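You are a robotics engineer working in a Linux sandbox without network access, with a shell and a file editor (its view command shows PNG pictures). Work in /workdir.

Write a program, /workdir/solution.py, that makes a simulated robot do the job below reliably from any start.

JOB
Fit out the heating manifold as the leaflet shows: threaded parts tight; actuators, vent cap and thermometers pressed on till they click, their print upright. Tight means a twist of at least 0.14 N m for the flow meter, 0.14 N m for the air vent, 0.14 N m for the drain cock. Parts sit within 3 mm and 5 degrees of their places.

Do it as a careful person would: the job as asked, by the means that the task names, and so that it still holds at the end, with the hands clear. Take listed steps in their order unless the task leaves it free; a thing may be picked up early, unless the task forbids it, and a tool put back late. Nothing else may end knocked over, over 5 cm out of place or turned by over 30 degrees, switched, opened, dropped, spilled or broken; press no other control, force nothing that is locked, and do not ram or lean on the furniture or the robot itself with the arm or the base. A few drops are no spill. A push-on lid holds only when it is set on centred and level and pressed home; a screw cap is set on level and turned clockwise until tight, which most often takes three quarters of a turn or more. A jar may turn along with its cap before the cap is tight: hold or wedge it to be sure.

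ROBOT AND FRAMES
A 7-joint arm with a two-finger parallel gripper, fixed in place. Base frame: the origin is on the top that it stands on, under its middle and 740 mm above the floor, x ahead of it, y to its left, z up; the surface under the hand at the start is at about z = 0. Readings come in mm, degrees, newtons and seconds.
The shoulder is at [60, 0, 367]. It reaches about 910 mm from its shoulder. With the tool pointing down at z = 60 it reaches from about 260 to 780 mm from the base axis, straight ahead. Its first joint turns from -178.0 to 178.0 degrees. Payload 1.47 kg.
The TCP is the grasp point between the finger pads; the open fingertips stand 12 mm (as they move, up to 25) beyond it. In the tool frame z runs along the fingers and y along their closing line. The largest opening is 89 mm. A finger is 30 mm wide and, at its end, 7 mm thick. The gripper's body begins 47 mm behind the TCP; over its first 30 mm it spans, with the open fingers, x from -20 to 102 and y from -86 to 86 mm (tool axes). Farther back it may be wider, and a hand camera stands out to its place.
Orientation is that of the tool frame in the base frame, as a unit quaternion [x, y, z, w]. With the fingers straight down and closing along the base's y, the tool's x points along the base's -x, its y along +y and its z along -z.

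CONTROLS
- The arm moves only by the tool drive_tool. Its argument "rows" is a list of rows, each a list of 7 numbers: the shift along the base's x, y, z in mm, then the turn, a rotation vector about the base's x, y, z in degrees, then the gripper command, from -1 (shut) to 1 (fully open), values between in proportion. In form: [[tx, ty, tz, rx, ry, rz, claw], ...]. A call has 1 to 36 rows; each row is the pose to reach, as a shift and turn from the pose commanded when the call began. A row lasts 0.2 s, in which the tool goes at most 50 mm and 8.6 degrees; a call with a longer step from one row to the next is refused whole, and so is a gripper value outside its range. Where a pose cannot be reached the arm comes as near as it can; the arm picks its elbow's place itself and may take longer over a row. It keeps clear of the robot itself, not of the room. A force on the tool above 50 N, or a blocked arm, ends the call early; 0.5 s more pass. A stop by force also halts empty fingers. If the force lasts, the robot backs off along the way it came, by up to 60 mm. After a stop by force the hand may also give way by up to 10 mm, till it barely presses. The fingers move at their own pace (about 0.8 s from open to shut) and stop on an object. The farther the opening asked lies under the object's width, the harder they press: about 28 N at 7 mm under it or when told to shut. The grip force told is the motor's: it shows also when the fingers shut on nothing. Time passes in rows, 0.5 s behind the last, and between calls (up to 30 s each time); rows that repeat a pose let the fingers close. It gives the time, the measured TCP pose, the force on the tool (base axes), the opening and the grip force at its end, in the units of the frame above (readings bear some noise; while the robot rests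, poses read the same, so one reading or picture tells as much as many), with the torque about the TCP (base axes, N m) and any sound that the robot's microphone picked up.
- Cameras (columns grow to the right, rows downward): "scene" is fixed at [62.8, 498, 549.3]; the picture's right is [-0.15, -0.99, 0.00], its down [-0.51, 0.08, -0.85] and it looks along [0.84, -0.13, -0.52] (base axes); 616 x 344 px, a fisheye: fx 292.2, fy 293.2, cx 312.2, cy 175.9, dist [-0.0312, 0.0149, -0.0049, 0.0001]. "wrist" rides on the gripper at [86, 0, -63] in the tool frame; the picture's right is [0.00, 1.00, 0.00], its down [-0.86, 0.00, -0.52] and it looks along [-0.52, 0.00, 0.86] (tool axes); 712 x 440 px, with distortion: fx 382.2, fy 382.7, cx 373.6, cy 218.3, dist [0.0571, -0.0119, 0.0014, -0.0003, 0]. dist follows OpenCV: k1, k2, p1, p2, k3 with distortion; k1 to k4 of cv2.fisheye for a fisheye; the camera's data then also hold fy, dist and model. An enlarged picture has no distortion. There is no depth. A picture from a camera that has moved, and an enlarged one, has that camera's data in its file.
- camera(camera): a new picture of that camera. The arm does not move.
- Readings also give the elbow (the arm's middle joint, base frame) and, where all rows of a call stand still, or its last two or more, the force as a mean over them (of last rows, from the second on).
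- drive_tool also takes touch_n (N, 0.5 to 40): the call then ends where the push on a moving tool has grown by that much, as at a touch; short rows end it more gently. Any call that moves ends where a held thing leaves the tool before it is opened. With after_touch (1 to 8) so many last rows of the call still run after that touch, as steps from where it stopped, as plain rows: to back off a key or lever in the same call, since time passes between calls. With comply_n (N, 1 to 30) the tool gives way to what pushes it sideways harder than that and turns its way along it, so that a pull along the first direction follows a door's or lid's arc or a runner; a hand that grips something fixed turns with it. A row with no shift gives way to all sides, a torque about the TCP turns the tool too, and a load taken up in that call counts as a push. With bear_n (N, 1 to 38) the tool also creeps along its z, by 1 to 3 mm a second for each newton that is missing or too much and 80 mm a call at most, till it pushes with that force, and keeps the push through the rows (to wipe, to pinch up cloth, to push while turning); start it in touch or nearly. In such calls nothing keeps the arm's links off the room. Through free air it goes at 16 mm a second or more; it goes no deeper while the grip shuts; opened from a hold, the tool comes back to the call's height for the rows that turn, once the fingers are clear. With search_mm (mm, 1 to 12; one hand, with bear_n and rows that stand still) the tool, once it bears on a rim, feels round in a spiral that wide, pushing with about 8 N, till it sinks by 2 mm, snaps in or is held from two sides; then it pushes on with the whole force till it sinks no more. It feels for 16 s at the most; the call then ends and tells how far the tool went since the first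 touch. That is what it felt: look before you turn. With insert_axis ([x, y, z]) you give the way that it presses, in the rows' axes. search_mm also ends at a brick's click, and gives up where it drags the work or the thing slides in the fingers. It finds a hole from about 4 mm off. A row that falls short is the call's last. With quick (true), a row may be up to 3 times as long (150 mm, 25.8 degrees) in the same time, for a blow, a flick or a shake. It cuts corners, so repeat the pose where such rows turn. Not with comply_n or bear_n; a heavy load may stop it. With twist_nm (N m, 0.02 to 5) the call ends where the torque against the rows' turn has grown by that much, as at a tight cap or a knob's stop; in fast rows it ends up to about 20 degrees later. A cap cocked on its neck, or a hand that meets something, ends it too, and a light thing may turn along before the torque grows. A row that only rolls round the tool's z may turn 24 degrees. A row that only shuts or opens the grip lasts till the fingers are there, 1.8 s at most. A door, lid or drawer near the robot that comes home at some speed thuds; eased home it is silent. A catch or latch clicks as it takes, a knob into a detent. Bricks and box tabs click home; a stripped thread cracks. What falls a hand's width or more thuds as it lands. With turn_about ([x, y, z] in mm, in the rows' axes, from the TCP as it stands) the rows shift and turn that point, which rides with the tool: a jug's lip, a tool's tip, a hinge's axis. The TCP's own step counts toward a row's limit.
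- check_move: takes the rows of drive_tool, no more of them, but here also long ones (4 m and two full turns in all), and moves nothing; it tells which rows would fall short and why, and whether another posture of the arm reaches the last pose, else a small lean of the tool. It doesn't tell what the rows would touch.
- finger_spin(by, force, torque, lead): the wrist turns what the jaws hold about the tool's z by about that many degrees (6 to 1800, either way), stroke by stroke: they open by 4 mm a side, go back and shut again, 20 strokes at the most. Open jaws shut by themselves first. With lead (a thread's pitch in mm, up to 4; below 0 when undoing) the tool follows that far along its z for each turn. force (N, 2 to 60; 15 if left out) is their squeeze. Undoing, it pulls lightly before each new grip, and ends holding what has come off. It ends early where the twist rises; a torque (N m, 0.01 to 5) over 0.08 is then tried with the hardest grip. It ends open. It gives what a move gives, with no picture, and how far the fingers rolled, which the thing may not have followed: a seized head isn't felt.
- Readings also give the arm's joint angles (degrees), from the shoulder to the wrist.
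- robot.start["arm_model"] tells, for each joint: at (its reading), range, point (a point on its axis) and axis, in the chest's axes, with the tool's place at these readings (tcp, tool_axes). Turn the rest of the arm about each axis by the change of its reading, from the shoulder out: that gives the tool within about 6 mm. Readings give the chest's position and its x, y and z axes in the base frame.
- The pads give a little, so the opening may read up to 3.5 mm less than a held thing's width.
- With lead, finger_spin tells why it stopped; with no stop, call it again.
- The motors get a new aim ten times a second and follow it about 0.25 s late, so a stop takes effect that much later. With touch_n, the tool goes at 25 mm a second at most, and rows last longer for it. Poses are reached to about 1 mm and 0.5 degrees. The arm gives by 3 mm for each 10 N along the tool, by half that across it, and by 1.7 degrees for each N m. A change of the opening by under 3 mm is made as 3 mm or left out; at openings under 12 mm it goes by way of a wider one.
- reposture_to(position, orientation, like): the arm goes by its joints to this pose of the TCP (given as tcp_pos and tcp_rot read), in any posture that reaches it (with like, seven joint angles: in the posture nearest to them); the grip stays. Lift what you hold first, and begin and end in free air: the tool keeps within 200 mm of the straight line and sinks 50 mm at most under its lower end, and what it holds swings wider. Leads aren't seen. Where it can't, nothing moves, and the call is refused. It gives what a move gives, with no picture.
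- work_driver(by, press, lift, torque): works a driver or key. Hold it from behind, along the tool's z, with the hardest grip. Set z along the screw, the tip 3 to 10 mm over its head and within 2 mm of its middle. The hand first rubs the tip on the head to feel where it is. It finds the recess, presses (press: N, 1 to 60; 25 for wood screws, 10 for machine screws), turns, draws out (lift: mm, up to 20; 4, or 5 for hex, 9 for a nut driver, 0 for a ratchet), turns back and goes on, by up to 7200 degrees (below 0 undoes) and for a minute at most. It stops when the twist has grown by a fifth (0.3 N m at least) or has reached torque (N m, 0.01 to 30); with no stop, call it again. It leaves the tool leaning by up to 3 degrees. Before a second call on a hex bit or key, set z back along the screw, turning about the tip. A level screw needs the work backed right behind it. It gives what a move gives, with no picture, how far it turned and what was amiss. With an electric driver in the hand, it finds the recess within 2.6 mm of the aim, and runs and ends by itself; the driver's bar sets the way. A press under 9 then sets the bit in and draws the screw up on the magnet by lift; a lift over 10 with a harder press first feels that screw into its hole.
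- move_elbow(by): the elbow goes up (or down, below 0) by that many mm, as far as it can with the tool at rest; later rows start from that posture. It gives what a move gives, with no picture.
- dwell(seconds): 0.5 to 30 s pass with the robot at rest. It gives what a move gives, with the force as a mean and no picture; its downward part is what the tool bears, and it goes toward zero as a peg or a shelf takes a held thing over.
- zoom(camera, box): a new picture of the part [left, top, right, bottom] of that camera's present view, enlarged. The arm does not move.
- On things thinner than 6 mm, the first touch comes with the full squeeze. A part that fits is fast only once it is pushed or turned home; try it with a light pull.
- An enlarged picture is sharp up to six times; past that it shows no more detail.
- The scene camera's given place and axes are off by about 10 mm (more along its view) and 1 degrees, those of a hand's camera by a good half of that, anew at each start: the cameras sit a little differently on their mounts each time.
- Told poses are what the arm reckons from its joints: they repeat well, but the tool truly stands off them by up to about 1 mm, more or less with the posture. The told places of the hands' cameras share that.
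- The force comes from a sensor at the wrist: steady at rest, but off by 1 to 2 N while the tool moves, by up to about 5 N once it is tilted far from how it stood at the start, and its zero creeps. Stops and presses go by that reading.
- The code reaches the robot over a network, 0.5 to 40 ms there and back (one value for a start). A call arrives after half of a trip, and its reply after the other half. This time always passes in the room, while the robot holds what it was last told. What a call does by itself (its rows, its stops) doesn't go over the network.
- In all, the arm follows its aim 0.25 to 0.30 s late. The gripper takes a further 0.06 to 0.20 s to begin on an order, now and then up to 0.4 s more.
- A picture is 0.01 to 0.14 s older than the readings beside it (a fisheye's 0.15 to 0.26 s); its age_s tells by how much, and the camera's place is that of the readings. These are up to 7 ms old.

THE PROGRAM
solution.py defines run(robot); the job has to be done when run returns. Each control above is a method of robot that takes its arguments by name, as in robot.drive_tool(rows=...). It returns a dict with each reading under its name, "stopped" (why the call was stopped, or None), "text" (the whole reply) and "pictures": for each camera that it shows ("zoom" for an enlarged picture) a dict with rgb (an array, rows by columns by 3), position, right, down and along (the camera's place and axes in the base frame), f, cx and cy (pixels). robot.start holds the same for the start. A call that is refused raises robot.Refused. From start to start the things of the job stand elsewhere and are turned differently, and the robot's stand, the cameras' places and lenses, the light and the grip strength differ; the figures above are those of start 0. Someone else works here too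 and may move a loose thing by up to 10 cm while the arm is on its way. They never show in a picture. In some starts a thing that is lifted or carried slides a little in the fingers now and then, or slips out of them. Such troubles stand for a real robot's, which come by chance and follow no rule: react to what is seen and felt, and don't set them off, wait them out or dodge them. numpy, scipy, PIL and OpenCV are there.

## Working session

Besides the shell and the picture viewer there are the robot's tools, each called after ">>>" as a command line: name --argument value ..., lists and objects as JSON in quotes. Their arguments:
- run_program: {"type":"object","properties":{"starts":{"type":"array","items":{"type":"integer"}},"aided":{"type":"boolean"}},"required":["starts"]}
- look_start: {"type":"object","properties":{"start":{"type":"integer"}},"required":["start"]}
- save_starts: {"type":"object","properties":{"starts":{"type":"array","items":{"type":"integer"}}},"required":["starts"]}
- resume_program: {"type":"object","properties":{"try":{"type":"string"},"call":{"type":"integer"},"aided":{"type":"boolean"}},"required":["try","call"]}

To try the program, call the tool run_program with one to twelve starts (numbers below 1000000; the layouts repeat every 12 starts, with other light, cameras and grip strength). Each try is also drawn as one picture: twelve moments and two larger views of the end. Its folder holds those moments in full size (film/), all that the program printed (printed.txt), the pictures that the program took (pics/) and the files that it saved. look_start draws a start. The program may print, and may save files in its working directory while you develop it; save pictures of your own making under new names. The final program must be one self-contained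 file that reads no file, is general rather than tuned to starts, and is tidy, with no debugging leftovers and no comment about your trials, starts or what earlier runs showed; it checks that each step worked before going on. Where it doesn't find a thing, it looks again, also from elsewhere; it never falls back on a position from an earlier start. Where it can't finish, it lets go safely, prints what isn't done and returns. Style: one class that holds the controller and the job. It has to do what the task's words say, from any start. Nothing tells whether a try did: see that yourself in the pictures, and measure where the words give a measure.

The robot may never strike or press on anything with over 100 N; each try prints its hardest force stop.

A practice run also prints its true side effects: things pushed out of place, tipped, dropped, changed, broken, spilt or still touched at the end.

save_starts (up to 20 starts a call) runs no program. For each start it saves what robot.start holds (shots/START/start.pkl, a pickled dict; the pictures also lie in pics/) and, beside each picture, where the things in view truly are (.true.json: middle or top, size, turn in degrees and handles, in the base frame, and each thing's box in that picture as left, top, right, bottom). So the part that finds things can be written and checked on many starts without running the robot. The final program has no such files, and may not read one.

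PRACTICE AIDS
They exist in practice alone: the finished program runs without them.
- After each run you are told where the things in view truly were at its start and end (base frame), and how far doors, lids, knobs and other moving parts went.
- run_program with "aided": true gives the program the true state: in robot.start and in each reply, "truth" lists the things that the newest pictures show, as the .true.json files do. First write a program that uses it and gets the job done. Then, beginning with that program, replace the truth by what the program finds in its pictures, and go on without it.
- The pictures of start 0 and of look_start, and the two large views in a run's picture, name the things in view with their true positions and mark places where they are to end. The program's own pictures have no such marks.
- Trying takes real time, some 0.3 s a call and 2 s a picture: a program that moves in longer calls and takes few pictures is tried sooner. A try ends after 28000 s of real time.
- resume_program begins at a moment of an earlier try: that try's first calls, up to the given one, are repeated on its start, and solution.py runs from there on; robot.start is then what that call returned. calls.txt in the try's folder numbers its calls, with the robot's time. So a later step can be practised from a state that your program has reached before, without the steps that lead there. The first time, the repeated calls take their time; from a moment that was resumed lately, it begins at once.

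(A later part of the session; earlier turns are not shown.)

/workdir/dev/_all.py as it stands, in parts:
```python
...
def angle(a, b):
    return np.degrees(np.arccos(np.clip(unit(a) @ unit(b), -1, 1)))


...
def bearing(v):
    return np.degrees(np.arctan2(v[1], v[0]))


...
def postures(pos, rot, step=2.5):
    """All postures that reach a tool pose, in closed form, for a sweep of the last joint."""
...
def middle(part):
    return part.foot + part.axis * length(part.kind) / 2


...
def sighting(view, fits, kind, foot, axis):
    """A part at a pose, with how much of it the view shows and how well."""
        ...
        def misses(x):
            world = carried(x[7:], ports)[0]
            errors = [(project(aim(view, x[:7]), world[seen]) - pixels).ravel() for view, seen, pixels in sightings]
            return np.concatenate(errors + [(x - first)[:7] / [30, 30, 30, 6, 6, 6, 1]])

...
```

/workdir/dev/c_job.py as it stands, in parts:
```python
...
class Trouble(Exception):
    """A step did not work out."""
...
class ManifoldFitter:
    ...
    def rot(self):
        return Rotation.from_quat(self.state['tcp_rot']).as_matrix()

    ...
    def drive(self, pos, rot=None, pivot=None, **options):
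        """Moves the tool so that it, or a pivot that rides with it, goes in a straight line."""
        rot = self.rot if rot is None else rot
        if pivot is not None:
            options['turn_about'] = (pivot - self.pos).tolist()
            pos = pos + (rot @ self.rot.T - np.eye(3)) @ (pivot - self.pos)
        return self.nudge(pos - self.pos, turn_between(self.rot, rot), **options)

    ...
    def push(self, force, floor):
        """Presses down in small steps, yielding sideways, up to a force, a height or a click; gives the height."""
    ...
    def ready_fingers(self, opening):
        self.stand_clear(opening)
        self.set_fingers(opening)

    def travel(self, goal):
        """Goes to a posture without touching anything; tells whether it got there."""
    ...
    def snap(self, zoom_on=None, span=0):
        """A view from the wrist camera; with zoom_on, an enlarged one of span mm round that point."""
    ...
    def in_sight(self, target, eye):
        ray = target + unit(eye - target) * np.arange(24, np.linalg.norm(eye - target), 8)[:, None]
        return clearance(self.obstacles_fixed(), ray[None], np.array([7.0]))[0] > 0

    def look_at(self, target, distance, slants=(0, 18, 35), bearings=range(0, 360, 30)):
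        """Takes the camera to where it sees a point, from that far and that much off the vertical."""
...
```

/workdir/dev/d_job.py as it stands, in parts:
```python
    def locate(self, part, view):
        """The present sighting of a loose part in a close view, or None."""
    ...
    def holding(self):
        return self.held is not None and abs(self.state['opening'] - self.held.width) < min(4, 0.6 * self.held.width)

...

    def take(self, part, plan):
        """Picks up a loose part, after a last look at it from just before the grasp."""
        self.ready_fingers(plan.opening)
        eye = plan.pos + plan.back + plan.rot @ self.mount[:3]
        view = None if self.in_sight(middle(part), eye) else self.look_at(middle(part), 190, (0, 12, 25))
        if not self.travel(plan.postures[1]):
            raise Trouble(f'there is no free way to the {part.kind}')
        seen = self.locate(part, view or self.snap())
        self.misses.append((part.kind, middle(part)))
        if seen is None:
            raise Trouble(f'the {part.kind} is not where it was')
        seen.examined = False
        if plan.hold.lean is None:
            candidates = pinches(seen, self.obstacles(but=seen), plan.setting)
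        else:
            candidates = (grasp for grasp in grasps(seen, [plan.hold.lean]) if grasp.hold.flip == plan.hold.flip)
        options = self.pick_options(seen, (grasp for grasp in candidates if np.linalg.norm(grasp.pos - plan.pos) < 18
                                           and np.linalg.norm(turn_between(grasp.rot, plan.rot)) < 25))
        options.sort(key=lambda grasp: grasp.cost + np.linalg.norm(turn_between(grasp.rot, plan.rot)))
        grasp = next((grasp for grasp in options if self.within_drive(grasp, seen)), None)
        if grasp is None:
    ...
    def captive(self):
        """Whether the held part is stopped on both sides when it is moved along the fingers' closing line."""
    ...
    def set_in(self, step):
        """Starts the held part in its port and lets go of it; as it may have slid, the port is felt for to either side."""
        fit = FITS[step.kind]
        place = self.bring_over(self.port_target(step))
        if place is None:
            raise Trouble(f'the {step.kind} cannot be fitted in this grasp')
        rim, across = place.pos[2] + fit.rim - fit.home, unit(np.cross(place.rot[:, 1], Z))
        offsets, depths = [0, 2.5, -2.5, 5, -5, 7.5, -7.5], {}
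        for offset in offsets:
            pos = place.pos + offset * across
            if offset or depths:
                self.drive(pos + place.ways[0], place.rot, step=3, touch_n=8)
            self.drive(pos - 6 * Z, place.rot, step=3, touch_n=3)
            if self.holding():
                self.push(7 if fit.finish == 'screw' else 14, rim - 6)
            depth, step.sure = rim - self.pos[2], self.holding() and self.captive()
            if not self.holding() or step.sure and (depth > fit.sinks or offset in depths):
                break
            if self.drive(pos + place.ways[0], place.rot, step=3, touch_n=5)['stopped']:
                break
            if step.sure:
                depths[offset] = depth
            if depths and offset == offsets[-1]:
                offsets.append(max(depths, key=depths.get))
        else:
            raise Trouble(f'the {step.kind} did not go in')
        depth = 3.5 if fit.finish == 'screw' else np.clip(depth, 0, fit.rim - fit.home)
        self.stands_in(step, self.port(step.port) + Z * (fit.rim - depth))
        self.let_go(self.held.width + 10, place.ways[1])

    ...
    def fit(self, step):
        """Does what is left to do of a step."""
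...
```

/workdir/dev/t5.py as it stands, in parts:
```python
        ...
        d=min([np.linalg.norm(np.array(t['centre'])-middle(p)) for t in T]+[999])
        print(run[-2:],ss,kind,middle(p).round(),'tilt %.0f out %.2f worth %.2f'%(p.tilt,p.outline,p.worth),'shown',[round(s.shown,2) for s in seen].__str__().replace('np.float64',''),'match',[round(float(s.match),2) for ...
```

```bash
cd /workdir && grep -a "^LOOSE" runs/039_start23/log.txt | sed 's/np.float64//g' | cut -c1-900; ./ev 039_start23 120 | head -12; grep -a -n -B12 -A22 "^DRAG" runs/039_start23/log.txt | cut -c1-120 | grep -a "shot\|DRAG\|SEEN\|drive\|EXAM" | head -30
```

```text
LOOSE [('flow meter', [96.0, 679.0, 11.0], 96), ('actuator', [277.0, -264.0, 20.0], 90), ('valve insert', [177.0, -274.0, 14.0], 0), ('actuator', [498.0, -113.0, 20.0], 90), ('actuator', [347.0, -137.0, 20.0], 90), ('lock ring', [231.0, 699.0, 7.0], 0), ('air vent', [421.0, 473.0, 17.0], 88), ('drain cock', [495.0, 549.0, 13.0], 87), ('lock ring', [177.0, 496.0, 7.0], 0), ('lock ring', [131.0, 430.0, 7.0], 0), ('flow meter', [415.0, 366.0, 11.0], 96), ('valve insert', [349.0, 239.0, 14.0], 0), ('flow meter', [29.0, 377.0, 11.0], 96), ('vent cap', [59.0, 514.0, 7.0], 0), ('blue thermometer', [357.0, 20.0, 14.0], 0), ('valve insert', [279.0, 31.0, 14.0], 0), ('red thermometer', [110.0, -229.0, 14.0], 0)]
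LOOSE [('flow meter', [96.0, 679.0, 11.0], 96), ('actuator', [277.0, -264.0, 20.0], 90), ('valve insert', [177.0, -274.0, 14.0], 0), ('actuator', [498.0, -113.0, 20.0], 90), ('lock ring', [231.0, 699.0, 7.0], 0), ('drain cock', [495.0, 549.0, 13.0], 87), ('lock ring', [177.0, 496.0, 7.0], 0), ('lock ring', [131.0, 430.0, 7.0], 0), ('flow meter', [29.0, 377.0, 11.0], 96), ('vent cap', [59.0, 514.0, 7.0], 0), ('valve insert', [279.0, 31.0, 14.0], 0), ('red thermometer', [110.0, -229.0, 14.0], 0), ('blue thermometer', [357.0, 21.0, 14.0], 0), ('actuator', [347.0, -137.0, 20.0], 90), ('air vent', [423.0, 473.0, 17.0], 88), ('flow meter', [418.0, 367.0, 11.0], 96), ('valve insert', [445.0, 206.0, 14.0], 0), ('air vent', [131.0, -36.0, 17.0], 88)]
LOOSE [('flow meter', [96.0, 679.0, 11.0], 96), ('actuator', [277.0, -264.0, 20.0], 90), ('valve insert', [177.0, -274.0, 14.0], 0), ('actuator', [498.0, -113.0, 20.0], 90), ('lock ring', [231.0, 699.0, 7.0], 0), ('drain cock', [495.0, 549.0, 13.0], 87), ('lock ring', [177.0, 496.0, 7.0], 0), ('lock ring', [131.0, 430.0, 7.0], 0), ('flow meter', [29.0, 377.0, 11.0], 96), ('vent cap', [59.0, 514.0, 7.0], 0), ('valve insert', [279.0, 31.0, 14.0], 0), ('red thermometer', [110.0, -229.0, 14.0], 0), ('blue thermometer', [357.0, 21.0, 14.0], 0), ('actuator', [347.0, -137.0, 20.0], 90), ('air vent', [131.0, -36.0, 17.0], 88), ('air vent', [421.0, 474.0, 17.0], 88), ('flow meter', [435.0, -270.0, 11.0], 96), ('valve insert', [447.0, 215.0, 11.0], 90)]
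LOOSE [('flow meter', [96.0, 679.0, 11.0], 96), ('actuator', [277.0, -264.0, 20.0], 90), ('valve insert', [177.0, -274.0, 14.0], 0), ('actuator', [498.0, -113.0, 20.0], 90), ('lock ring', [231.0, 699.0, 7.0], 0), ('drain cock', [495.0, 549.0, 13.0], 87), ('lock ring', [177.0, 496.0, 7.0], 0), ('lock ring', [131.0, 430.0, 7.0], 0), ('flow meter', [29.0, 377.0, 11.0], 96), ('vent cap', [59.0, 514.0, 7.0], 0), ('valve insert', [279.0, 31.0, 14.0], 0), ('red thermometer', [110.0, -229.0, 14.0], 0), ('blue thermometer', [357.0, 21.0, 14.0], 0), ('actuator', [347.0, -137.0, 20.0], 90), ('air vent', [421.0, 474.0, 17.0], 88), ('flow meter', [435.0, -270.0, 11.0], 96), ('valve insert', [410.0, 240.0, 10.0], 74)]
LOOSE [('flow meter', [96.0, 679.0, 11.0], 96), ('actuator', [277.0, -264.0, 20.0], 90), ('valve insert', [177.0, -274.0, 14.0], 0), ('actuator', [498.0, -113.0, 20.0], 90), ('lock ring', [231.0, 699.0, 7.0], 0), ('drain cock', [495.0, 549.0, 13.0], 87), ('lock ring', [177.0, 496.0, 7.0], 0), ('lock ring', [131.0, 430.0, 7.0], 0), ('flow meter', [29.0, 377.0, 11.0], 96), ('vent cap', [59.0, 514.0, 7.0], 0), ('valve insert', [279.0, 31.0, 14.0], 0), ('red thermometer', [110.0, -229.0, 14.0], 0), ('blue thermometer', [357.0, 21.0, 14.0], 0), ('actuator', [347.0, -137.0, 20.0], 90), ('air vent', [421.0, 474.0, 17.0], 88), ('flow meter', [435.0, -270.0, 11.0], 96), ('valve insert', [410.0, 239.0, 10.0], 74)]
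EXAMINE red thermometer [121 -220 20 ] (([109.7, -229.1, 14]), 0, False, (0.94))
CHECK 55 make_room
TAKE valve insert [349 239 14] [0 0 10] lean 0 0 cost 55
CHECK 70 make_room
TAKE flow meter [418 367 10] [9 0 -1 ] lean None None cost 5
TAKE valve insert [444 205 14] [0 0 10] lean 30 1 cost 38
CHECK 99 make_room
DRAG air vent [130 -35 16]
TAKE valve insert [446 214 11 ] [-3 -9 0 ] lean None None cost 49
TAKE valve insert [405 240 11 ] [-8 -5 0 ] lean 75 0 cost 14
CHECK 120 make_room
TAKE valve insert [410 240 10] [-8 -4 2] lean 90 1 cost 33
108-94 t=168 drive {'n': 1, 'last': [0.0, 0.0, 0.0, 0.0, 0.0, 0.0, -0.4]} p [ 443.4 -261.6   84.5] F [-0.5, 0.4, 0.0] T 
113-98 shot 28
114-   SEEN (array([446.8, 215. ,  11. ]), np.float64(0.43))
119:DRAG air vent [130.8 -35.8  16.9]
121-100 shot 29
122-   SEEN None
124-101 t=188 drive {'n': 1, 'last': [0.0, 0.0, 0.0, 0.0, 0.0, 0.0, -0.3]} p [400.9 205.6  98.4] F [-0.7, 0.5, -0.1] T [
127-103 shot 30
128-   SEEN (array([445.1, 214.6,  11. ]), np.float64(0.37))
129-105 t=192 drive {'n': 1, 'last': [0.7, -0.7, -14.8, -0.6, -1.7, -1.2, -0.3]} p [422.2 224.4  90.7] F [-0.2, 0.5, -0.
130-106 t=195 drive {'touch_n': 5, 'n': 12, 'last': [11.0, -3.8, -54.0, -0.1, -0.1, -0.2, -0.3]} p [434.4 220.8  37. ] F
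131-107 t=196 drive {'n': 1, 'last': [0.0, 0.0, 0.0, 0.0, 0.0, 0.0, -1.0]} p [434.6 221.7  39.5] F [-0.7, 0.2, 3.7] T [-
132-108 t=197 drive {'touch_n': 18, 'n': 1, 'last': [0.0, 0.0, 2.0, 0.0, 0.0, 0.0, -1.0]} p [434.1 220.8  39.3] F [-0.1,
133-109 t=199 drive {'touch_n': 18, 'n': 3, 'last': [0.0, 0.0, 42.0, 0.0, 0.0, 0.0, -1.0]} p [433.6 220.8  80.7] F [-0.3
136-113 t=202 drive {'n': 1, 'last': [-0.0, -0.2, -0.1, 0.1, 0.3, -0.2, -1.0]} p [406.6 246.2  84. ] F [-0.1, 0.3, -0.5]
137-114 t=206 drive {'touch_n': 2.5, 'n': 17, 'last': [-0.1, -0.1, -50.9, -0.2, -0.2, 0.2, -1.0]} p [406.1 245.4  42.3] 
138-115 t=207 drive {'n': 1, 'last': [0.0, 0.0, 0.0, 0.0, 0.0, 0.0, -0.6]} p [406.1 245.4  42.2] F [-0.1, 0.4, 0.1] T [-
139-116 t=208 drive {'n': 4, 'last': [3.7, -1.9, 49.8, 0.0, 0.0, 0.0, -0.6]} p [409.3 243.9  91.9] F [-0.4, 0.3, -0.2] T
141-117 t=214 drive {'n': 1, 'last': [0.0, 0.0, 0.0, 0.0, 0.0, 0.0, -0.2]} p [410.  244.1  92.3] F [-0.3, 0.3, 0.1] T [-
```

```bash
cd /workdir && ./lg 039_start23 56 150 | grep -v "^LOOSE" | sed 's/F \[[^]]*\]//; s/np.float64//; s/array//' | cut -c1-135 | head -90
```

```text
56 t=107 drive {n: 1 [0 0 0 0 0 0 -0.4]} p [ 114.9 -219.2 128.8]  w 27.9
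57 t=109 repos [-17 -19 -2 161 -2 38 28] p [344.9 -98.2 189.4]  w 27.9
58 t=111 repos [ 39 10 1 148 0 22 40] p [348.6 239.6 110. ]  w 27.9
 TRUE {centre: [349 241 15] yaw: 70 tilt: 0 foot_top_z: [0 29]}
 SEEN (([349. 241. 14.5]) (0.72))
61 t=112 drive {n: 1 [0.4 1.4 -13.9 0.1 -0.3 0.2 -0.4]} p [349.5 241.1 96.4]  w 27.9
62 t=116 drive {touch_n: 5 n: 12 [-0.5 -0.1 -56.3 -0.1 0.3 -0.3 -0.4]} p [349.1 241.2 39.9]  w 27.9
63 t=117 drive {n: 1 [0 0 0 0 0 0 -1]} p [349. 241. 39.8]  w 22.1
64 t=118 drive {n: 1 [0 0 2 0 0 0 -1]} p [348.9 240.9 41.6]  w 22.1
65 t=119 drive {n: 5 [0 0 70 0 0 0 -1]} p [348.6 240.2 112. ]  w 22.1
66 t=120 repos [ 34 5 -3 144 0 31 40] p [401.5 204. 155.3]  w 22.1
67 t=122 repos [ 11 -5 4 148 1 36 38] p [418.5 98.2 187.3]  w 0.0 the held thing left the tool; the commanded pose is now the measured 
RECOVER
68 t=123 dwell {seconds: 1} p [417.7 100. 186.9]  w 0.0
69 t=125 repos [ 24 -39 9 151 -19 57 70] p [371.2 118.6 359.8]  w 0.0
 TRUE {centre: [280 31 15] yaw: 87 tilt: 0 foot_top_z: [0 29]}
CHECK 70 make_room
TAKE flow meter [418.4 367. 10.5] [ 9.9 0.3 -1. ] lean None None cost 5
71 t=133 drive {n: 1 [0 0 0 0 0 0 -0.2]} p [371.3 118.5 359.6]  w 35.9
72 t=137 repos [ 37 27 10 123 -16 28 -122] p [403.9 366.9 103.3]  w 35.9
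 TRUE {centre: [416 366 11] yaw: 3 tilt: 96 foot_top_z: [-5 26]}
 SEEN (([416.6 366.5 10.5]) (0.61))
75 t=138 drive {n: 1 [0 -1 -13 0 -1.5 0.5 -0.2]} p [403.5 366. 90.2]  w 35.9
76 t=142 drive {touch_n: 5 n: 12 [5.7 0.2 -55.6 -0.2 -0.1 0 -0.2]} p [409.9 365.8 34.8]  w 35.9
77 t=143 drive {n: 1 [0 0 0 0 0 0 -1]} p [409.8 365.8 34.9]  w 27.9
78 t=144 drive {touch_n: 18 n: 1 [0 0 2 0 0 0 -1]} p [409.6 365.8 36.9]  w 27.9
79 t=145 drive {touch_n: 18 n: 2 [0 0 24.5 0 0 0 -1]} p [410. 365.6 61.7]  w 27.9
80 t=146 repos [ 35 28 4 134 -23 16 -106] p [398.8 293.1 58.2]  w 27.9
81 t=148 repos [ 30 17 2 144 -19 17 -101] p [398.1 220.8 90.4]  w 27.9
82 t=149 repos [ 24 22 -2 145 -22 12 -93] p [417.8 153.6 58.4]  w 27.9
83 t=150 repos [ 13 20 -1 149 -25 11 -85] p [419.5 83.2 58.3]  w 27.9
84 t=151 repos [ 1 16 0 151 -22 13 -83] p [417.9 10. 72.6]  w 27.9
85 t=152 repos [ -8 19 -3 150 -23 11 -79] p [416.1 -61. 58. ]  w 27.9
86 t=153 repos [-19 21 -2 146 -20 14 -76] p [ 413.6 -131.5 58.9]  w 27.9
87 t=154 repos [-27 26 0 136 -16 19 -71] p [ 436.3 -195.6 58.9]  w 27.9
88 t=155 repos [-35 26 1 128 -13 27 -66] p [ 439.7 -264.9 80. ]  w 27.9
90 t=157 drive {n: 1 [0 -0.2 -0.2 0.2 0.1 0.1 -1]} p [ 439.2 -265.3 79.6]  w 27.9
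91 t=161 drive {touch_n: 2.5 n: 17 [0.5 0.2 -50.8 -0.1 -0.3 0 -1]} p [ 440.4 -265. 34.7]  w 27.9 stopped in row 17: touch;
92 t=162 drive {n: 1 [0 0 0 0 0 0 -0.1]} p [ 440.4 -264.9 34.6]  w 37.6
93 t=163 drive {n: 4 [3.4 3.3 49.8 0 0 0 -0.1]} p [ 443.2 -261.4 84.7]  w 37.6
TAKE valve insert [444.6 205.6 14.5] [ 0. 0. 10.] lean 30 1 cost 38
94 t=168 drive {n: 1 [0 0 0 0 0 0 -0.4]} p [ 443.4 -261.6 84.5]  w 27.5
95 t=170 repos [-23 -16 16 129 -3 47 -80] p [525.2 -67.6 384.5]  w 27.5
96 t=172 repos [ 41 -2 1 145 22 -5 -18] p [473.9 327.7 295.1]  w 27.5
97 t=174 repos [ 58 24 -4 154 56 -27 -2] p [400.7 205.6 98.5]  w 27.5
 TRUE {centre: [446 213 10] yaw: 27 tilt: 74 foot_top_z: [-7 27]}
 SEEN (([446.8 215. 11. ]) (0.43))
RECOVER
99 t=176 dwell {seconds: 1} p [400.9 205.6 98.5]  w 27.5
CHECK 99 make_room
DRAG air vent [130.8 -35.8 16.9]
 TRUE {centre: [446 213 10] yaw: 27 tilt: 74 foot_top_z: [-7 27]}
 SEEN None
TAKE valve insert [446.3 214.8 11. ] [-3. -9.5 0. ] lean None None cost 49
101 t=188 drive {n: 1 [0 0 0 0 0 0 -0.3]} p [400.9 205.6 98.4]  w 31.5
102 t=190 repos [ 20 16 12 141 -32 20 -100] p [422.6 225. 106.4]  w 31.5
 TRUE {centre: [446 213 10] yaw: 27 tilt: 74 foot_top_z: [-7 27]}
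 SEEN (([445.1 214.6 11. ]) (0.37))
105 t=192 drive {n: 1 [0.7 -0.7 -14.8 -0.6 -1.7 -1.2 -0.3]} p [422.2 224.4 90.7]  w 31.5
106 t=195 drive {touch_n: 5 n: 12 [11 -3.8 -54 -0.1 -0.1 -0.2 -0.3]} p [434.4 220.8 37. ]  w 31.5
107 t=196 drive {n: 1 [0 0 0 0 0 0 -1]} p [434.6 221.7 39.5]  w 10.5
108 t=197 drive {touch_n: 18 n: 1 [0 0 2 0 0 0 -1]} p [434.1 220.8 39.3]  w 10.5
109 t=199 drive {touch_n: 18 n: 3 [0 0 42 0 0 0 -1]} p [433.6 220.8 80.7]  w 10.5
110 t=200 repos [ 25 26 6 137 -23 18 -83] p [418.1 233.4 60.2]  w 10.5
111 t=201 repos [ 27 22 7 136 3 25 -83] p [406.5 246.3 84.2]  w 10.5
113 t=202 drive {n: 1 [0 -0.2 -0.1 0.1 0.3 -0.2 -1]} p [406.6 246.2 84. ]  w 10.5
114 t=206 drive {touch_n: 2.5 n: 17 [-0.1 -0.1 -50.9 -0.2 -0.2 0.2 -1]} p [406.1 245.4 42.3]  w 10.5 stopped in row 16: touch;
115 t=207 drive {n: 1 [0 0 0 0 0 0 -0.6]} p [406.1 245.4 42.2]  w 20.4
116 t=208 drive {n: 4 [3.7 -1.9 49.8 0 0 0 -0.6]} p [409.3 243.9 91.9]  w 20.4
TAKE valve insert [405.9 240.2 11. ] [-8.2 -5.7 0. ] lean 75 0 cost 14
117 t=214 drive {n: 1 [0 0 0 0 0 0 -0.2]} p [410. 244.1 92.3]  w 34.4
118 t=217 repos [ 36 13 0 158 2 -6 -2] p [379. 221.3 97.7]  w 34.4
 TRUE {centre: [411 240 10] yaw: -43 tilt: 75 foot_top_z: [-8 29]}
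 SEEN (([410.3 240.2 10.4]) (0.57))
RECOVER
120 t=219 dwell {seconds: 1} p [379.1 221.4 97.6]  w 34.4
CHECK 120 make_room
TAKE valve insert [410.3 240.2 10.4] [-8.6 -4.2 2.8] lean 90 1 cost 33
121 t=224 drive {n: 1 [0 0 0 0 0 0 -0.2]} p [379.1 221.4 97.6]  w 34.4
122 t=226 repos [ 27 13 12 136 -7 35 -78] p [388.2 267.5 140.2]  w 34.4
123 t=228 repos [ 28 32 15 113 -22 57 -152] p [417.9 271.2 99.1]  w 34.4
 TRUE {centre: [411 240 10] yaw: -43 tilt: 75 foot_top_z: [-8 29]}
 SEEN (([410.8 241. 10.4]) (0.49))
126 t=230 drive {n: 1 [-0.9 -4.4 -12.7 -0.1 -0.2 -1.4 -0.2]} p [417.1 267. 87.1]  w 34.4
127 t=232 drive {touch_n: 5 n: 12 [-7.5 -19.6 -52.7 0 0.1 0.3 -0.2]} p [409.3 246.8 34.5]  w 34.4
128 t=234 drive {n: 1 [0 0 0 0 0 0 -1]} p [409.2 246.7 34.4]  w 21.6
129 t=234 drive {n: 1 [0 0 2 0 0 0 -1]} p [409. 246.4 36.3]  w 21.6
130 t=236 drive {n: 3 [0 0 42 0 0 0 -1]} p [409.3 246.9 78.2]  w 21.6
131 t=237 repos [ 34 26 6 128 -21 39 -118] p [400.7 246.6 79.4]  w 21.6
133 t=238 drive {n: 1 [0.3 0.4 -0.1 0.1 -0.1 -0.1 -1]} p [401.4 247.6 79.2]  w 21.6
```

```bash
cd /workdir && python3 - <<'E'
p='dev/d_job.py'; s=open(p).read()
old=s[s.index("    def take(self, part, plan):"):s.index("        seen.examined = False\n")]
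new='''    def find_again(self, part, view):
        seen = self.locate(part, view)
        if seen is None:
            self.misses.append((part.kind, middle(part)))
            raise Trouble(f'the {part.kind} is not where it was')
        return seen

    def approach(self, part, plan):
        """Takes the hand to just before a grasp and gives the part's last sighting.

        A glancing view only tells whether the part is still there; its place then comes from a view from above.
        """
        self.ready_fingers(plan.opening)
        eye = plan.pos + plan.back + plan.rot @ self.mount[:3]
        hidden, glancing = not self.in_sight(middle(part), eye), angle(eye - middle(part), Z) > 50
        above = self.look_at(middle(part), 190, (0, 12, 25), bearing(plan.rot[:, 0]) + np.arange(0, 360, 30)) if hidden or glancing else None
        part = self.find_again(part, above) if above else part
        if not self.travel(plan.postures[1]):
            raise Trouble(f'there is no free way to the {part.kind}')
        seen = part if above and hidden else self.find_again(part, self.snap())
        if above and np.linalg.norm(middle(seen) - middle(part)) < 10:
            seen.foot, seen.axis, seen.tilt = part.foot, part.axis, part.tilt
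        return seen

    def take(self, part, plan):
        """Picks up a loose part."""
        seen = self.approach(part, plan)
        self.misses.append((part.kind, middle(part)))
'''
s=s.replace(old,new)
old=s[s.index("        offsets, depths = [0, 2.5"):s.index("        else:\n            raise Trouble(f'the {step.kind} did not go in')")]
new='''        offsets, depths, on_rim = [0, 2.5, -2.5, 5, -5, 7.5, -7.5], {}, []
        for offset in offsets:
            pos = place.pos + offset * across
            if offset or depths:
                self.drive(pos + place.ways[0], place.rot, step=3, touch_n=8)
            self.drive(pos - 6 * Z, place.rot, step=3, touch_n=3)
            if self.holding():
                self.push(7 if fit.finish == 'screw' else 14, rim - 6)
            depth, step.sure = rim - self.pos[2], self.holding() and self.captive()
            if not self.holding() or step.sure and (depth > fit.sinks or offset in depths):
                break
            if self.drive(pos + place.ways[0], place.rot, step=3, touch_n=5)['stopped']:
                break
            if step.sure:
                depths[offset] = depth
            else:
                on_rim.append(depth)
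            if offset == offsets[-1] and depths and (not on_rim or max(depths.values()) > np.median(on_rim) + 2):
                offsets.append(max(depths, key=depths.get))
'''
s=s.replace(old,new)
open(p,'w').write(s)
E
./m e5
```

```text
(no output)
```

>>> run_program --starts '[29,25,14,15]' --aided true

```text
start 29: the program ran to its end; ended at 1790 s after 1165 calls; force stops 0; side effects: none; picture: runs/040_start29/film.png
truly, at the start (base frame, mm): lock ring middle [269.0, 282.0, 7.0], turned -160.0 degrees; valve insert middle [472.0, -24.0, 15.0], turned 9.0 degrees; lock ring middle [747.0, 136.0, 7.0], turned 47.0 degrees; valve insert middle [323.0, -263.0, 15.0], turned -137.0 degrees; valve insert middle [286.0, -354.0, 15.0], turned 116.0 degrees; flow meter middle [591.0, 319.0, 11.0], turned 139.0 degrees; valve actuator middle [312.0, -179.0, 20.0], turned -21.0 degrees; flow meter middle [613.0, 487.0, 11.0], turned 139.0 degrees; valve actuator middle [227.0, -242.0, 20.0], turned 48.0 degrees; flow meter middle [501.0, 270.0, 11.0], turned 47.0 degrees; valve actuator middle [150.0, -428.0, 20.0], turned -144.0 degrees; red thermometer middle [37.0, -252.0, 15.0], turned 98.0 degrees; blue thermometer middle [172.0, -314.0, 15.0], turned -55.0 degrees; air vent middle [483.0, 111.0, 17.0], turned 125.0 degrees; vent cap middle [529.0, 373.0, 7.0], turned 31.0 degrees; drain cock middle [432.0, 421.0, 14.0], turned -76.0 degrees
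truly, at the end (base frame, mm): lock ring middle [392.0, -53.0, 83.0], turned 137.0 degrees; lock ring middle [434.0, -10.0, 83.0], turned 46.0 degrees; lock ring middle [477.0, 32.0, 83.0], turned -154.0 degrees; flow meter middle [434.0, -10.0, 90.0], turned 101.0 degrees; valve actuator middle [409.0, 100.0, 89.0], turned 121.0 degrees; flow meter middle [477.0, 32.0, 90.0], turned 86.0 degrees; valve actuator middle [324.0, 15.0, 89.0], turned 105.0 degrees; flow meter middle [392.0, -52.0, 90.0], turned 56.0 degrees; valve actuator middle [366.0, 58.0, 89.0], turned 75.0 degrees; red thermometer middle [519.0, 75.0, 73.0], turned -135.0 degrees; blue thermometer middle [451.0, 143.0, 73.0], turned -135.0 degrees; air vent middle [349.0, -95.0, 91.0], turned -170.0 degrees; vent cap middle [349.0, -95.0, 121.0], turned -30.0 degrees; drain cock middle [281.0, -27.0, 87.0], turned 86.0 degrees; meter holder middle [651.0, 247.0, 6.0], turned -135.0 degrees; leaflet middle [559.0, -221.0, 133.0], turned -137.0 degrees
17 of 17 parts fitted and checked

start 25: the program ran to its end; ended at 1981 s after 1176 calls; force stops 0; side effects: none; picture: runs/040_start25/film.png
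truly, at the start (base frame, mm): lock ring middle [660.0, 201.0, 7.0], turned -86.0 degrees; valve insert middle [107.0, -468.0, 15.0], turned 148.0 degrees; lock ring middle [575.0, 282.0, 7.0], turned -37.0 degrees; valve insert middle [155.0, -243.0, 15.0], turned -32.0 degrees; lock ring middle [287.0, 58.0, 7.0], turned -70.0 degrees; valve insert middle [104.0, -538.0, 15.0], turned 168.0 degrees; flow meter middle [443.0, 203.0, 11.0], turned 75.0 degrees; valve actuator middle [-127.0, -200.0, 20.0], turned 145.0 degrees; flow meter middle [289.0, 272.0, 11.0], turned -77.0 degrees; valve actuator middle [215.0, -389.0, 20.0], turned -78.0 degrees; flow meter middle [328.0, 219.0, 11.0], turned 60.0 degrees; valve actuator middle [256.0, -295.0, 20.0], turned -148.0 degrees; red thermometer middle [91.0, -372.0, 15.0], turned -91.0 degrees; blue thermometer middle [-124.0, -348.0, 15.0], turned -172.0 degrees; air vent middle [388.0, 84.0, 17.0], turned 152.0 degrees; vent cap middle [448.0, -52.0, 7.0], turned -167.0 degrees
truly, at the end (base frame, mm): lock ring middle [293.0, -152.0, 83.0], turned -115.0 degrees; lock ring middle [336.0, -109.0, 83.0], turned -92.0 degrees; lock ring middle [250.0, -194.0, 83.0], turned -132.0 degrees; flow meter middle [335.0, -109.0, 90.0], turned 57.0 degrees; valve actuator middle [182.0, -126.0, 89.0], turned 30.0 degrees; flow meter middle [250.0, -194.0, 90.0], turned 85.0 degrees; valve actuator middle [225.0, -83.0, 89.0], turned 74.0 degrees; flow meter middle [293.0, -151.0, 90.0], turned 42.0 degrees; valve actuator middle [267.0, -41.0, 89.0], turned 66.0 degrees; red thermometer middle [378.0, -67.0, 73.0], turned -134.0 degrees; blue thermometer middle [310.0, 1.0, 73.0], turned -135.0 degrees; air vent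 middle [208.0, -236.0, 91.0], turned -87.0 degrees; vent cap middle [208.0, -236.0, 121.0], turned 148.0 degrees; drain cock middle [140.0, -168.0, 87.0], turned -79.0 degrees; leaflet middle [484.0, -281.0, 133.0], turned -135.0 degrees; meter holder middle [510.0, 105.0, 6.0], turned -135.0 degrees
17 of 17 parts fitted and checked

start 14: the program ran to its end; ended at 2102 s after 1405 calls; force stops 0; side effects: none; picture: runs/040_start14/film.png
truly, at the start (base frame, mm): lock ring middle [401.0, 488.0, 7.0], turned 137.0 degrees; valve insert middle [415.0, 118.0, 15.0], turned -84.0 degrees; lock ring middle [33.0, 383.0, 7.0], turned 162.0 degrees; lock ring middle [103.0, 636.0, 7.0], turned 112.0 degrees; valve insert middle [453.0, -194.0, 15.0], turned 26.0 degrees; flow meter middle [57.0, 258.0, 11.0], turned 82.0 degrees; valve actuator middle [336.0, 22.0, 20.0], turned -51.0 degrees; flow meter middle [106.0, 359.0, 11.0], turned -78.0 degrees; valve actuator middle [332.0, -150.0, 27.0], turned -114.0 degrees; flow meter middle [69.0, 447.0, 11.0], turned -31.0 degrees; valve actuator middle [411.0, -106.0, 20.0], turned -57.0 degrees; red thermometer middle [368.0, 171.0, 15.0], turned -73.0 degrees; blue thermometer middle [228.0, -250.0, 15.0], turned 27.0 degrees; air vent middle [289.0, 718.0, 17.0], turned 61.0 degrees; vent cap middle [265.0, 656.0, 7.0], turned -129.0 degrees; drain cock middle [410.0, 384.0, 14.0], turned -97.0 degrees
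truly, at the end (base frame, mm): lock ring middle [314.0, 200.0, 83.0], turned 126.0 degrees; lock ring middle [314.0, 140.0, 83.0], turned 90.0 degrees; lock ring middle [314.0, 260.0, 83.0], turned 74.0 degrees; flow meter middle [314.0, 200.0, 90.0], turned -64.0 degrees; valve actuator middle [218.0, 260.0, 89.0], turned 120.0 degrees; flow meter middle [314.0, 260.0, 90.0], turned 173.0 degrees; valve actuator middle [218.0, 200.0, 89.0], turned 110.0 degrees; flow meter middle [314.0, 140.0, 90.0], turned -51.0 degrees; valve actuator middle [218.0, 140.0, 89.0], turned 107.0 degrees; red thermometer middle [314.0, 320.0, 73.0], turned -90.0 degrees; blue thermometer middle [218.0, 320.0, 73.0], turned -90.0 degrees; air vent middle [314.0, 80.0, 91.0], turned -120.0 degrees; vent cap middle [314.0, 80.0, 121.0], turned 171.0 degrees; leaflet middle [561.0, 202.0, 133.0], turned -88.0 degrees; meter holder middle [286.0, 535.0, 6.0], turned -90.0 degrees
17 of 17 parts fitted and checked

start 15: the program ran to its end; ended at 1791 s after 1221 calls; force stops 0; side effects: none; picture: runs/040_start15/film.png
truly, at the start (base frame, mm): lock ring middle [259.0, 598.0, 7.0], turned 72.0 degrees; valve insert middle [501.0, -218.0, 15.0], turned 25.0 degrees; lock ring middle [438.0, 234.0, 7.0], turned 108.0 degrees; valve insert middle [41.0, -241.0, 15.0], turned -142.0 degrees; lock ring middle [78.0, 417.0, 7.0], turned 103.0 degrees; valve insert middle [421.0, -19.0, 15.0], turned -127.0 degrees; flow meter middle [414.0, 395.0, 11.0], turned 34.0 degrees; valve actuator middle [356.0, -145.0, 20.0], turned -174.0 degrees; flow meter middle [135.0, 606.0, 11.0], turned 60.0 degrees; valve actuator middle [389.0, 104.0, 20.0], turned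 -155.0 degrees; flow meter middle [261.0, 268.0, 11.0], turned -116.0 degrees; valve actuator middle [417.0, -235.0, 20.0], turned -118.0 degrees; red thermometer middle [189.0, -395.0, 15.0], turned -168.0 degrees; blue thermometer middle [393.0, -357.0, 15.0], turned -64.0 degrees; vent cap middle [490.0, 405.0, 7.0], turned -157.0 degrees; drain cock middle [115.0, 491.0, 14.0], turned -109.0 degrees
truly, at the end (base frame, mm): lock ring middle [314.0, 160.0, 83.0], turned 22.0 degrees; lock ring middle [314.0, 100.0, 83.0], turned 94.0 degrees; lock ring middle [314.0, 40.0, 83.0], turned 29.0 degrees; flow meter middle [314.0, 100.0, 90.0], turned 71.0 degrees; valve actuator middle [218.0, 40.0, 89.0], turned 75.0 degrees; flow meter middle [314.0, 160.0, 90.0], turned 103.0 degrees; valve actuator middle [218.0, 160.0, 89.0], turned 136.0 degrees; flow meter middle [314.0, 40.0, 90.0], turned 70.0 degrees; valve actuator middle [218.0, 100.0, 89.0], turned 90.0 degrees; red thermometer middle [314.0, 220.0, 73.0], turned -90.0 degrees; blue thermometer middle [218.0, 220.0, 73.0], turned -90.0 degrees; air vent middle [314.0, -20.0, 91.0], turned -139.0 degrees; vent cap middle [314.0, -20.0, 121.0], turned -151.0 degrees; drain cock middle [218.0, -20.0, 87.0], turned 70.0 degrees; leaflet middle [574.0, 145.0, 133.0], turned -90.0 degrees; meter holder middle [286.0, 435.0, 6.0], turned -90.0 degrees
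17 of 17 parts fitted and checked
```

```bash
cd /workdir; for s in 29 25 14 15; do echo "== $s"; grep -a -c "left the tool" runs/040_start$s/log.txt; ./ev 040_start$s 120 | grep -v "^CHECK\|^TAKE" | head -14; grep -a -c "^RECOVER" runs/040_start$s/log.txt; done
```

```text
== 29
2
TROUBLE the fingers did not get round the lock ring
TROUBLE the lock ring is not where it was
EXAMINE valve insert [322 -260 20 ] (([323.3, -263.1, 14]), 0, False, (0.85))
EXAMINE valve insert [319 -241 12 ] False
TROUBLE a move was stopped: the held thing left the tool; the commanded pose is now the measured one
TROUBLE the actuator needs another grasp
4
== 25
0
DRAG vent cap [190 -143 7]
DRAG vent cap [285 -48 7]
TROUBLE the fingers did not get round the lock ring
EXAMINE air vent [388 83 16] (([389.4, 84.9, 16]), 88, False, (0.69))
TROUBLE the valve insert did not go home
TROUBLE there is no room for the hand
TROUBLE there is no room for the hand
TROUBLE there is no room for the hand
TROUBLE there is no room for the hand
TROUBLE there is no room for the hand
TROUBLE the red thermometer did not go home
8
== 14
4
EXAMINE valve insert [101 -168 20 ] (([102.3, -169.2, 14]), 0, False, (0.84))
TROUBLE a move was stopped: the held thing left the tool; the commanded pose is now the measured one
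EXAMINE flow meter [109 344 9 ] (([105.9, 358.5, 10]), 96, False, (0.83))
EXAMINE flow meter [96 314 9 ] (([84.8, 305 , 10]), 96, False, (0.75))
TROUBLE a move was stopped: the held thing left the tool; the commanded pose is now the measured one
EXAMINE actuator [282 -24 20 ] (([274.8, -23.5, 33]), 35, True, (0.83))
EXAMINE actuator [332 24 20 ] (([334.8, 22.1, 20 ]), 90, False, (0.75))
TROUBLE the actuator needs another grasp
EXAMINE blue thermometer [225 -256 24 ] (([227.1, -249.7, 14]), 0, False, (0.96))
EXAMINE blue thermometer [216 -283 5 ] False
3
== 15
0
TROUBLE the air vent is not where it was
EXAMINE vent cap [490 404 9 ] (([491.7, 404.9, 9]), 26, True, (0.62))
EXAMINE vent cap [501 402 5 ] False
TROUBLE the valve insert did not go home
EXAMINE blue thermometer [392 -358 24 ] (([394.5, -357.7, 14]), 0, False, (0.91))
EXAMINE blue thermometer [363 -375 5 ] False
2
```

```bash
cd /workdir && ./ev 040_start25 100 | sed -n '1,12p;30,80p' | cut -c1-90; grep -a "^LOOSE" runs/040_start25/log.txt | head -1 | grep -o "('vent cap[^)]*)"
```

```text
CHECK 31 make_room
DRAG vent cap [190 -143 7]
DRAG vent cap [285 -48 7]
CHECK 34 flow meter 1
TAKE flow meter [288 270 10] [2 -9 -1 ] lean 55 1 cost 25
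CHECK 121 flow meter 2
TAKE flow meter [329 220 10] [5 8 -1 ] lean 65 1 cost 21
CHECK 209 flow meter 3
TAKE flow meter [443 202 10] [2 9 -1 ] lean 65 1 cost 21
CHECK 296 lock ring 1
TAKE lock ring [288 57 7 ] [0 0 10] lean 0 0 cost 0
CHECK 335 lock ring 2
CHECK 710 valve insert 6
TROUBLE there is no room for the hand
CHECK 713 valve insert 6
TROUBLE there is no room for the hand
CHECK 716 valve insert 6
TROUBLE there is no room for the hand
CHECK 719 valve insert 6
TROUBLE there is no room for the hand
CHECK 722 valve insert 6
TROUBLE there is no room for the hand
CHECK 725 valve insert 6
CHECK 763 valve insert 7
TAKE valve insert [102 -540 14] [0 0 10] lean 30 0 cost 4
CHECK 822 valve insert 8
TAKE valve insert [155 -244 14] [0 0 10] lean 30 0 cost 41
CHECK 880 actuator 6
TAKE actuator [-134 -202 20 ] [8 -4 0 ] lean 45 0 cost 7
CHECK 927 actuator 7
TAKE actuator [215 -392 20 ] [-1 9 0 ] lean 65 0 cost 10
CHECK 964 actuator 8
TAKE actuator [256 -296 20 ] [8 5 0 ] lean 135 1 cost 38
TAKE actuator [196 -464 20 ] [9 4 0 ] lean 75 0 cost 20
CHECK 1018 blue thermometer 9
TAKE blue thermometer [-123 -348 14] [0 0 10] lean 0 0 cost 0
CHECK 1083 red thermometer 4
TAKE red thermometer [90 -372 14] [0 0 10] lean 0 0 cost 0
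TROUBLE the red thermometer did not go home
CHECK 1140 red thermometer 4
('vent cap', [191.0, -143.0, 8.0], 90)
('vent cap', [286.0, -49.0, 8.0], 90)
('vent cap', [449.0, -53.0, 7.0], 0)
```

```bash
cd /workdir && ./lg 040_start25 655 765 | sed 's/np.float64//; s/array//; s/the force on the tool.*//' | cut -c1-175 | head -90
```

```text
655 t=1200 drive {n: 1 [-0.2 0.4 -2 0 0 0 -1]} p [ 207.2 -236.9 153.2] F [-3.3 5.2 14.7] w 0.0 heard: snap
656 t=1201 drive {n: 1 [0.3 -0.6 4.6 0 0 0 -1]} p [ 207.3 -237. 153.4] F [0.2 -0.1 0.9] w 0.0
657 t=1202 drive {n: 2 [0 0 50 0 0 0 -1]} p [ 207.3 -236.4 202.4] F [0.2 -0.2 0.2] w 0.0
CHECK 657 valve insert 6
TAKE valve insert [ 107.2 -470.3 14.5] [ 0. 0. 10.] lean 15 0 cost 5
658 t=1207 drive {n: 1 [0 0 0 0 0 0 -0.2]} p [ 207.8 -236.9 203.4] F [0.2 -0.2 0.3] w 34.1
659 t=1210 repos [-77 26 0 123 -24 37 -57] p [ 129.2 -470.3 106.6] F [-0.4 0.2 0.1] w 34.1
 TRUE {centre: [107 -468 15] yaw: 148 tilt: 0 foot_top_z: [0 29]}
 SEEN (([ 105.7 -468.8 14.5]) (0.67))
662 t=1211 drive {n: 1 [-4.6 1.5 -13 0 0.1 0.1 -0.2]} p [ 124.6 -468.8 93.7] F [-0.3 -0.1 0] w 34.1
663 t=1214 drive {touch_n: 5 n: 12 [-14.5 0 -54.2 0.1 0.1 0.1 -0.2]} p [ 110.9 -468.9 39.6] F [-0.4 -0.3 0.1] w 34.1
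664 t=1215 drive {n: 1 [0 0 0 0 0 0 -1]} p [ 110.9 -469. 39.6] F [-0.3 -0.4 0] w 21.6
665 t=1216 drive {n: 1 [0 0 2 0 0 0 -1]} p [ 111. -468.8 41.7] F [0 -0.2 -0.5] w 21.6
666 t=1218 drive {n: 2 [0 0 24.5 0 0 0 -1]} p [ 110.7 -469.9 66.2] F [-0.3 -0.1 -0.6] w 21.6
CHECK 666 set_in
667 t=1219 repos [-70 25 -3 131 -27 30 -52] p [ 151.2 -425.5 75.5] F [0 -0.5 -0.5] w 21.6
668 t=1220 repos [-68 -6 -1 157 -25 36 -55] p [ 140.8 -303.2 155.1] F [-0.3 -0.5 -0.6] w 21.6
669 t=1221 repos [-54 -17 -8 166 -26 38 -49] p [ 152.9 -240. 154.5] F [-0.7 -0.3 -0.5] w 21.6
670 t=1222 repos [-44 -30 -1 167 -17 52 -46] p [ 192.2 -190.3 194.6] F [-0.5 -0.3 -0.9] w 21.6
671 t=1223 repos [-35 -24 -1 178 -20 37 -33] p [ 187.4 -125.9 125.8] F [-0.2 -0.4 -0.5] w 21.6
673 t=1224 drive {n: 1 [0.2 0.5 -0.2 0 0 0 -1]} p [ 188. -125.4 125.5] F [-0.4 -0.4 -0.8] w 21.6
674 t=1226 drive {touch_n: 3 n: 12 [-0.4 0 -34.9 -0.1 -0.1 0.1 -1]} p [ 187.4 -125.6 109.2] F [-0.4 -0.1 0.3] w 21.6 stopped in row 7: touch;
675 t=1227 drive {n: 1 [0 0 -2 0 0 0 -1]} p [ 187.4 -125.6 109.2] F [-2.7 1.4 8.3] w 21.6
676 t=1228 drive {n: 1 [-0.2 0.2 -1.8 0 0 0 -1]} p [ 187.4 -125.6 109.2] F [-3.7 1.7 12.4] w 21.6
677 t=1228 drive {n: 1 [-0.3 0.2 -0.7 0 0 0 -1]} p [ 187.4 -125.6 109.2] F [-4.9 2 16.4] w 21.6
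678 t=1229 drive {n: 1 [0.6 -0.3 5.8 0 0 0 -1]} p [ 187.2 -125.2 108.9] F [-1.5 -4.2 -5.4] w 21.6
679 t=1230 drive {touch_n: 4 n: 5 [1.2 -4.3 0 0 0 0 -1]} p [ 188.7 -126.9 111.1] F [-0.9 0.4 0.4] w 21.6 stopped in row 4: touch;
680 t=1232 drive {touch_n: 4 n: 7 [-2.7 6 -2.2 0 0 0 -1]} p [ 186.8 -123.9 110.3] F [-0.9 -1.2 0.3] w 21.6 stopped in row 7: touch;
681 t=1233 drive {n: 1 [0.9 -1.5 0.4 0 0 0 -1]} p [ 188.2 -125.5 110.1] F [-0.7 -0.1 -0.3] w 21.6
682 t=1234 drive {n: 1 [0 0 0 0 0 0 -0.3]} p [ 188.2 -125.5 110. ] F [-0.5 0 -0.3] w 31.6
683 t=1236 drive {n: 4 [12.5 3.3 48.3 0 0 0 -0.3]} p [ 200.5 -122.4 158.7] F [-0.3 -0.2 -0.4] w 31.6
684 t=1237 drive {n: 1 [0 0 0 0 0 0 -0.8]} p [ 200.5 -122.5 158.6] F [-0.5 -0.4 -0.3] w 7.2
685 t=1238 repos [-56 -32 13 148 10 80 -10] p [ 255.5 -145.2 303.9] F [0.5 0.3 0.4] w 7.2
686 t=1240 repos [-49 -35 -3 175 5 54 20] p [ 180.5 -119.9 167. ] F [0.4 0 0.6] w 7.2
688 t=1243 drive {touch_n: 3 n: 16 [0 1 -63.1 -0.3 0 0.3 -0.8]} p [ 180.4 -119.4 123.5] F [0.2 -0.2 1.4] w 7.2 stopped in row 13: touch;
689 t=1244 drive {n: 1 [0 0 -2 0 0 0 -0.8]} p [ 180.5 -119.7 123.3] F [-1 1.2 7.5] w 7.2
690 t=1244 drive {n: 1 [-0.1 0.1 -2 0 0 0 -0.8]} p [ 181.3 -121.4 122.4] F [-2.6 -3.5 7.9] w 7.5
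691 t=1245 drive {n: 1 [-0.3 -0.3 -2 0 0 0 -0.8]} p [ 180.9 -121. 120.7] F [-2.1 -1.3 10.1] w 7.5
692 t=1246 drive {n: 1 [-0.2 -0.1 -2 0 0 0 -0.8]} p [ 181.4 -122. 120. ] F [-3.5 -2.1 13.6] w 7.5
693 t=1247 drive {n: 1 [-0.4 -0.2 -2 0 0 0 -0.8]} p [ 181.2 -122.6 119.2] F [-3.5 -1.8 16.6] w 7.5
694 t=1248 drive {n: 1 [-0.4 -0.2 -2 0 0 0 -0.8]} p [ 181.1 -122.7 119.1] F [-3.9 1.7 24.2] w 7.5
695 t=1248 drive {n: 1 [-0.4 0.2 -0.7 0 0 0 -0.8]} p [ 180.9 -122.6 119. ] F [-2.8 2.6 27.1] w 7.5
696 t=1249 drive {n: 1 [-0.3 0.3 -0.7 0 0 0 -0.8]} p [ 180.9 -122.5 118.9] F [-2.9 4.1 30.9] w 7.5
697 t=1250 drive {n: 1 [-0.3 0.4 -0.7 0 0 0 -0.8]} p [ 180.8 -122.4 118.8] F [-2 3.1 30] w 7.5
698 t=1251 drive {n: 1 [-0.2 0.3 -0.7 0 0 0 -0.8]} p [ 180.7 -122.3 118.7] F [-2.2 4.5 33.9] w 7.5
699 t=1252 drive {n: 1 [-0.2 0.5 -0.7 0 0 0 -0.8]} p [ 180.7 -122.4 118.4] F [-2.1 4.6 34.3] w 7.5
700 t=1252 drive {n: 1 [-0.2 0.5 -0.7 0 0 0 -0.8]} p [ 180.6 -122.2 118.2] F [-2.5 6.1 37.7] w 7.5
701 t=1253 drive {n: 1 [-0.3 0.6 -0.7 0 0 0 -0.8]} p [ 180.5 -122.1 118.1] F [-1.6 5.1 36.9] w 7.5
702 t=1254 drive {n: 1 [-0.2 0.5 -0.7 0 0 0 -0.8]} p [ 180.5 -122. 117.9] F [-1.6 6.6 40.8] w 7.5
703 t=1255 drive {n: 1 [-0.2 0.7 -0.7 0 0 0 -0.8]} p [ 180.4 -121.4 117.9] F [-3.2 3.4 39.9] w 7.5
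704 t=1255 drive {n: 1 [-0.3 0.4 -0.7 0 0 0 -0.8]} p [ 180.4 -121.2 117.7] F [-3.8 4.4 43.7] w 7.5
705 t=1256 drive {n: 1 [-0.4 0.5 -0.7 0 0 0 -0.8]} p [ 180.3 -121. 117.4] F [-3 3.4 42.5] w 7.5
706 t=1257 drive {n: 1 [-0.3 0.4 -0.7 0 0 0 -0.8]} p [ 180.2 -121. 117.2] F [-3.3 4.8 46.5] w 7.5
707 t=1258 drive {n: 1 [4.8 -4.6 16.2 0 0 0 -0.8]} p [ 180.4 -119. 119. ] F [0.2 0.5 0.8] w 7.2
708 t=1259 drive {n: 2 [0 0 50 0 0 0 -0.8]} p [ 180.5 -118.5 169.2] F [0.5 0.2 0.7] w 7.2
TROUBLE the valve insert did not go home
RECOVER
709 t=1260 dwell {seconds: 1} p [ 180.6 -118.5 169.1] F [0.7 0.3 0.5] w 7.2
710 t=1264 drive {touch_n: 20 n: 10 [3.1 -11 43.5 0 0 0 -0.8]} p [ 183.3 -129.3 212.1] F [0.5 0.1 0.7] w 7.2
CHECK 710 valve insert 6
711 t=1264 drive {n: 1 [0 0 0 0 0 0 -0.8]} p [ 183.4 -129.4 212.3] F [0.3 0.2 0.6] w 7.2
TROUBLE there is no room for the hand
RECOVER
712 t=1296 dwell {seconds: 1} p [ 183.4 -129.4 212.2] F [0.3 0.2 0.7] w 7.2
713 t=1298 drive {touch_n: 20 n: 10 [3.1 -11 43.5 0 0 0 -0.8]} p [ 186.5 -140. 255.9] F [0.5 0.3 0.7] w 7.2
CHECK 713 valve insert 6
714 t=1299 drive {n: 1 [0 0 0 0 0 0 -0.8]} p [ 186.5 -139.9 255.7] F [0.3 0.3 0.7] w 7.2
TROUBLE there is no room for the hand
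RECOVER
715 t=1331 dwell {seconds: 1} p [ 186.5 -139.9 255.7] F [0.5 0.3 0.7] w 7.2
716 t=1333 drive {touch_n: 20 n: 10 [3.1 -11 43.5 0 0 0 -0.8]} p [ 189.5 -151.5 299.7] F [0.5 0 0.7] w 7.2
CHECK 716 valve insert 6
717 t=1334 drive {n: 1 [0 0 0 0 0 0 -0.8]} p [ 189.6 -151.4 299.4] F [0.5 -0.1 0.7] w 7.2
TROUBLE there is no room for the hand
RECOVER
718 t=1366 dwell {seconds: 1} p [ 189.6 -151.4 299.5] F [0.7 0.1 0.6] w 7.2
719 t=1368 drive {touch_n: 20 n: 9 [3.1 -11 43.5 0 0 0 -0.8]} p [ 193.4 -161.9 342.6] F [0.6 0 0.5] w 7.2
CHECK 719 valve insert 6
720 t=1369 drive {n: 1 [0 0 0 0 0 0 -0.8]} p [ 193.4 -161.8 342.5] F [0.6 0 0.5] w 7.2
TROUBLE there is no room for the hand
RECOVER
721 t=1400 dwell {seconds: 1} p [ 193.4 -161.8 342.5] F [0.7 0.1 0.5] w 7.2
722 t=1403 drive {touch_n: 20 n: 9 [3.2 -11.1 43.5 0 0 0 -0.8]} p [ 196.1 -173.3 386.1] F [0.5 0.1 0.6] w 7.2
CHECK 722 valve insert 6
723 t=1404 drive {n: 1 [0 0 0 0 0 0 -0.8]} p [ 196. -173.4 386.2] F [0.6 0.1 0.7] w 7.2
TROUBLE there is no room for the hand
RECOVER
724 t=1435 dwell {seconds: 1} p [ 196. -173.4 386.2] F [0.5 -0.1 0.7] w 7.2
725 t=1438 drive {touch_n: 20 n: 9 [3.2 -11.1 43.5 0 0 0 -0.8]} p [ 199.1 -184.8 429.3] F [0.6 0 0.6] w 7.2
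CHECK 725 valve insert 6
```

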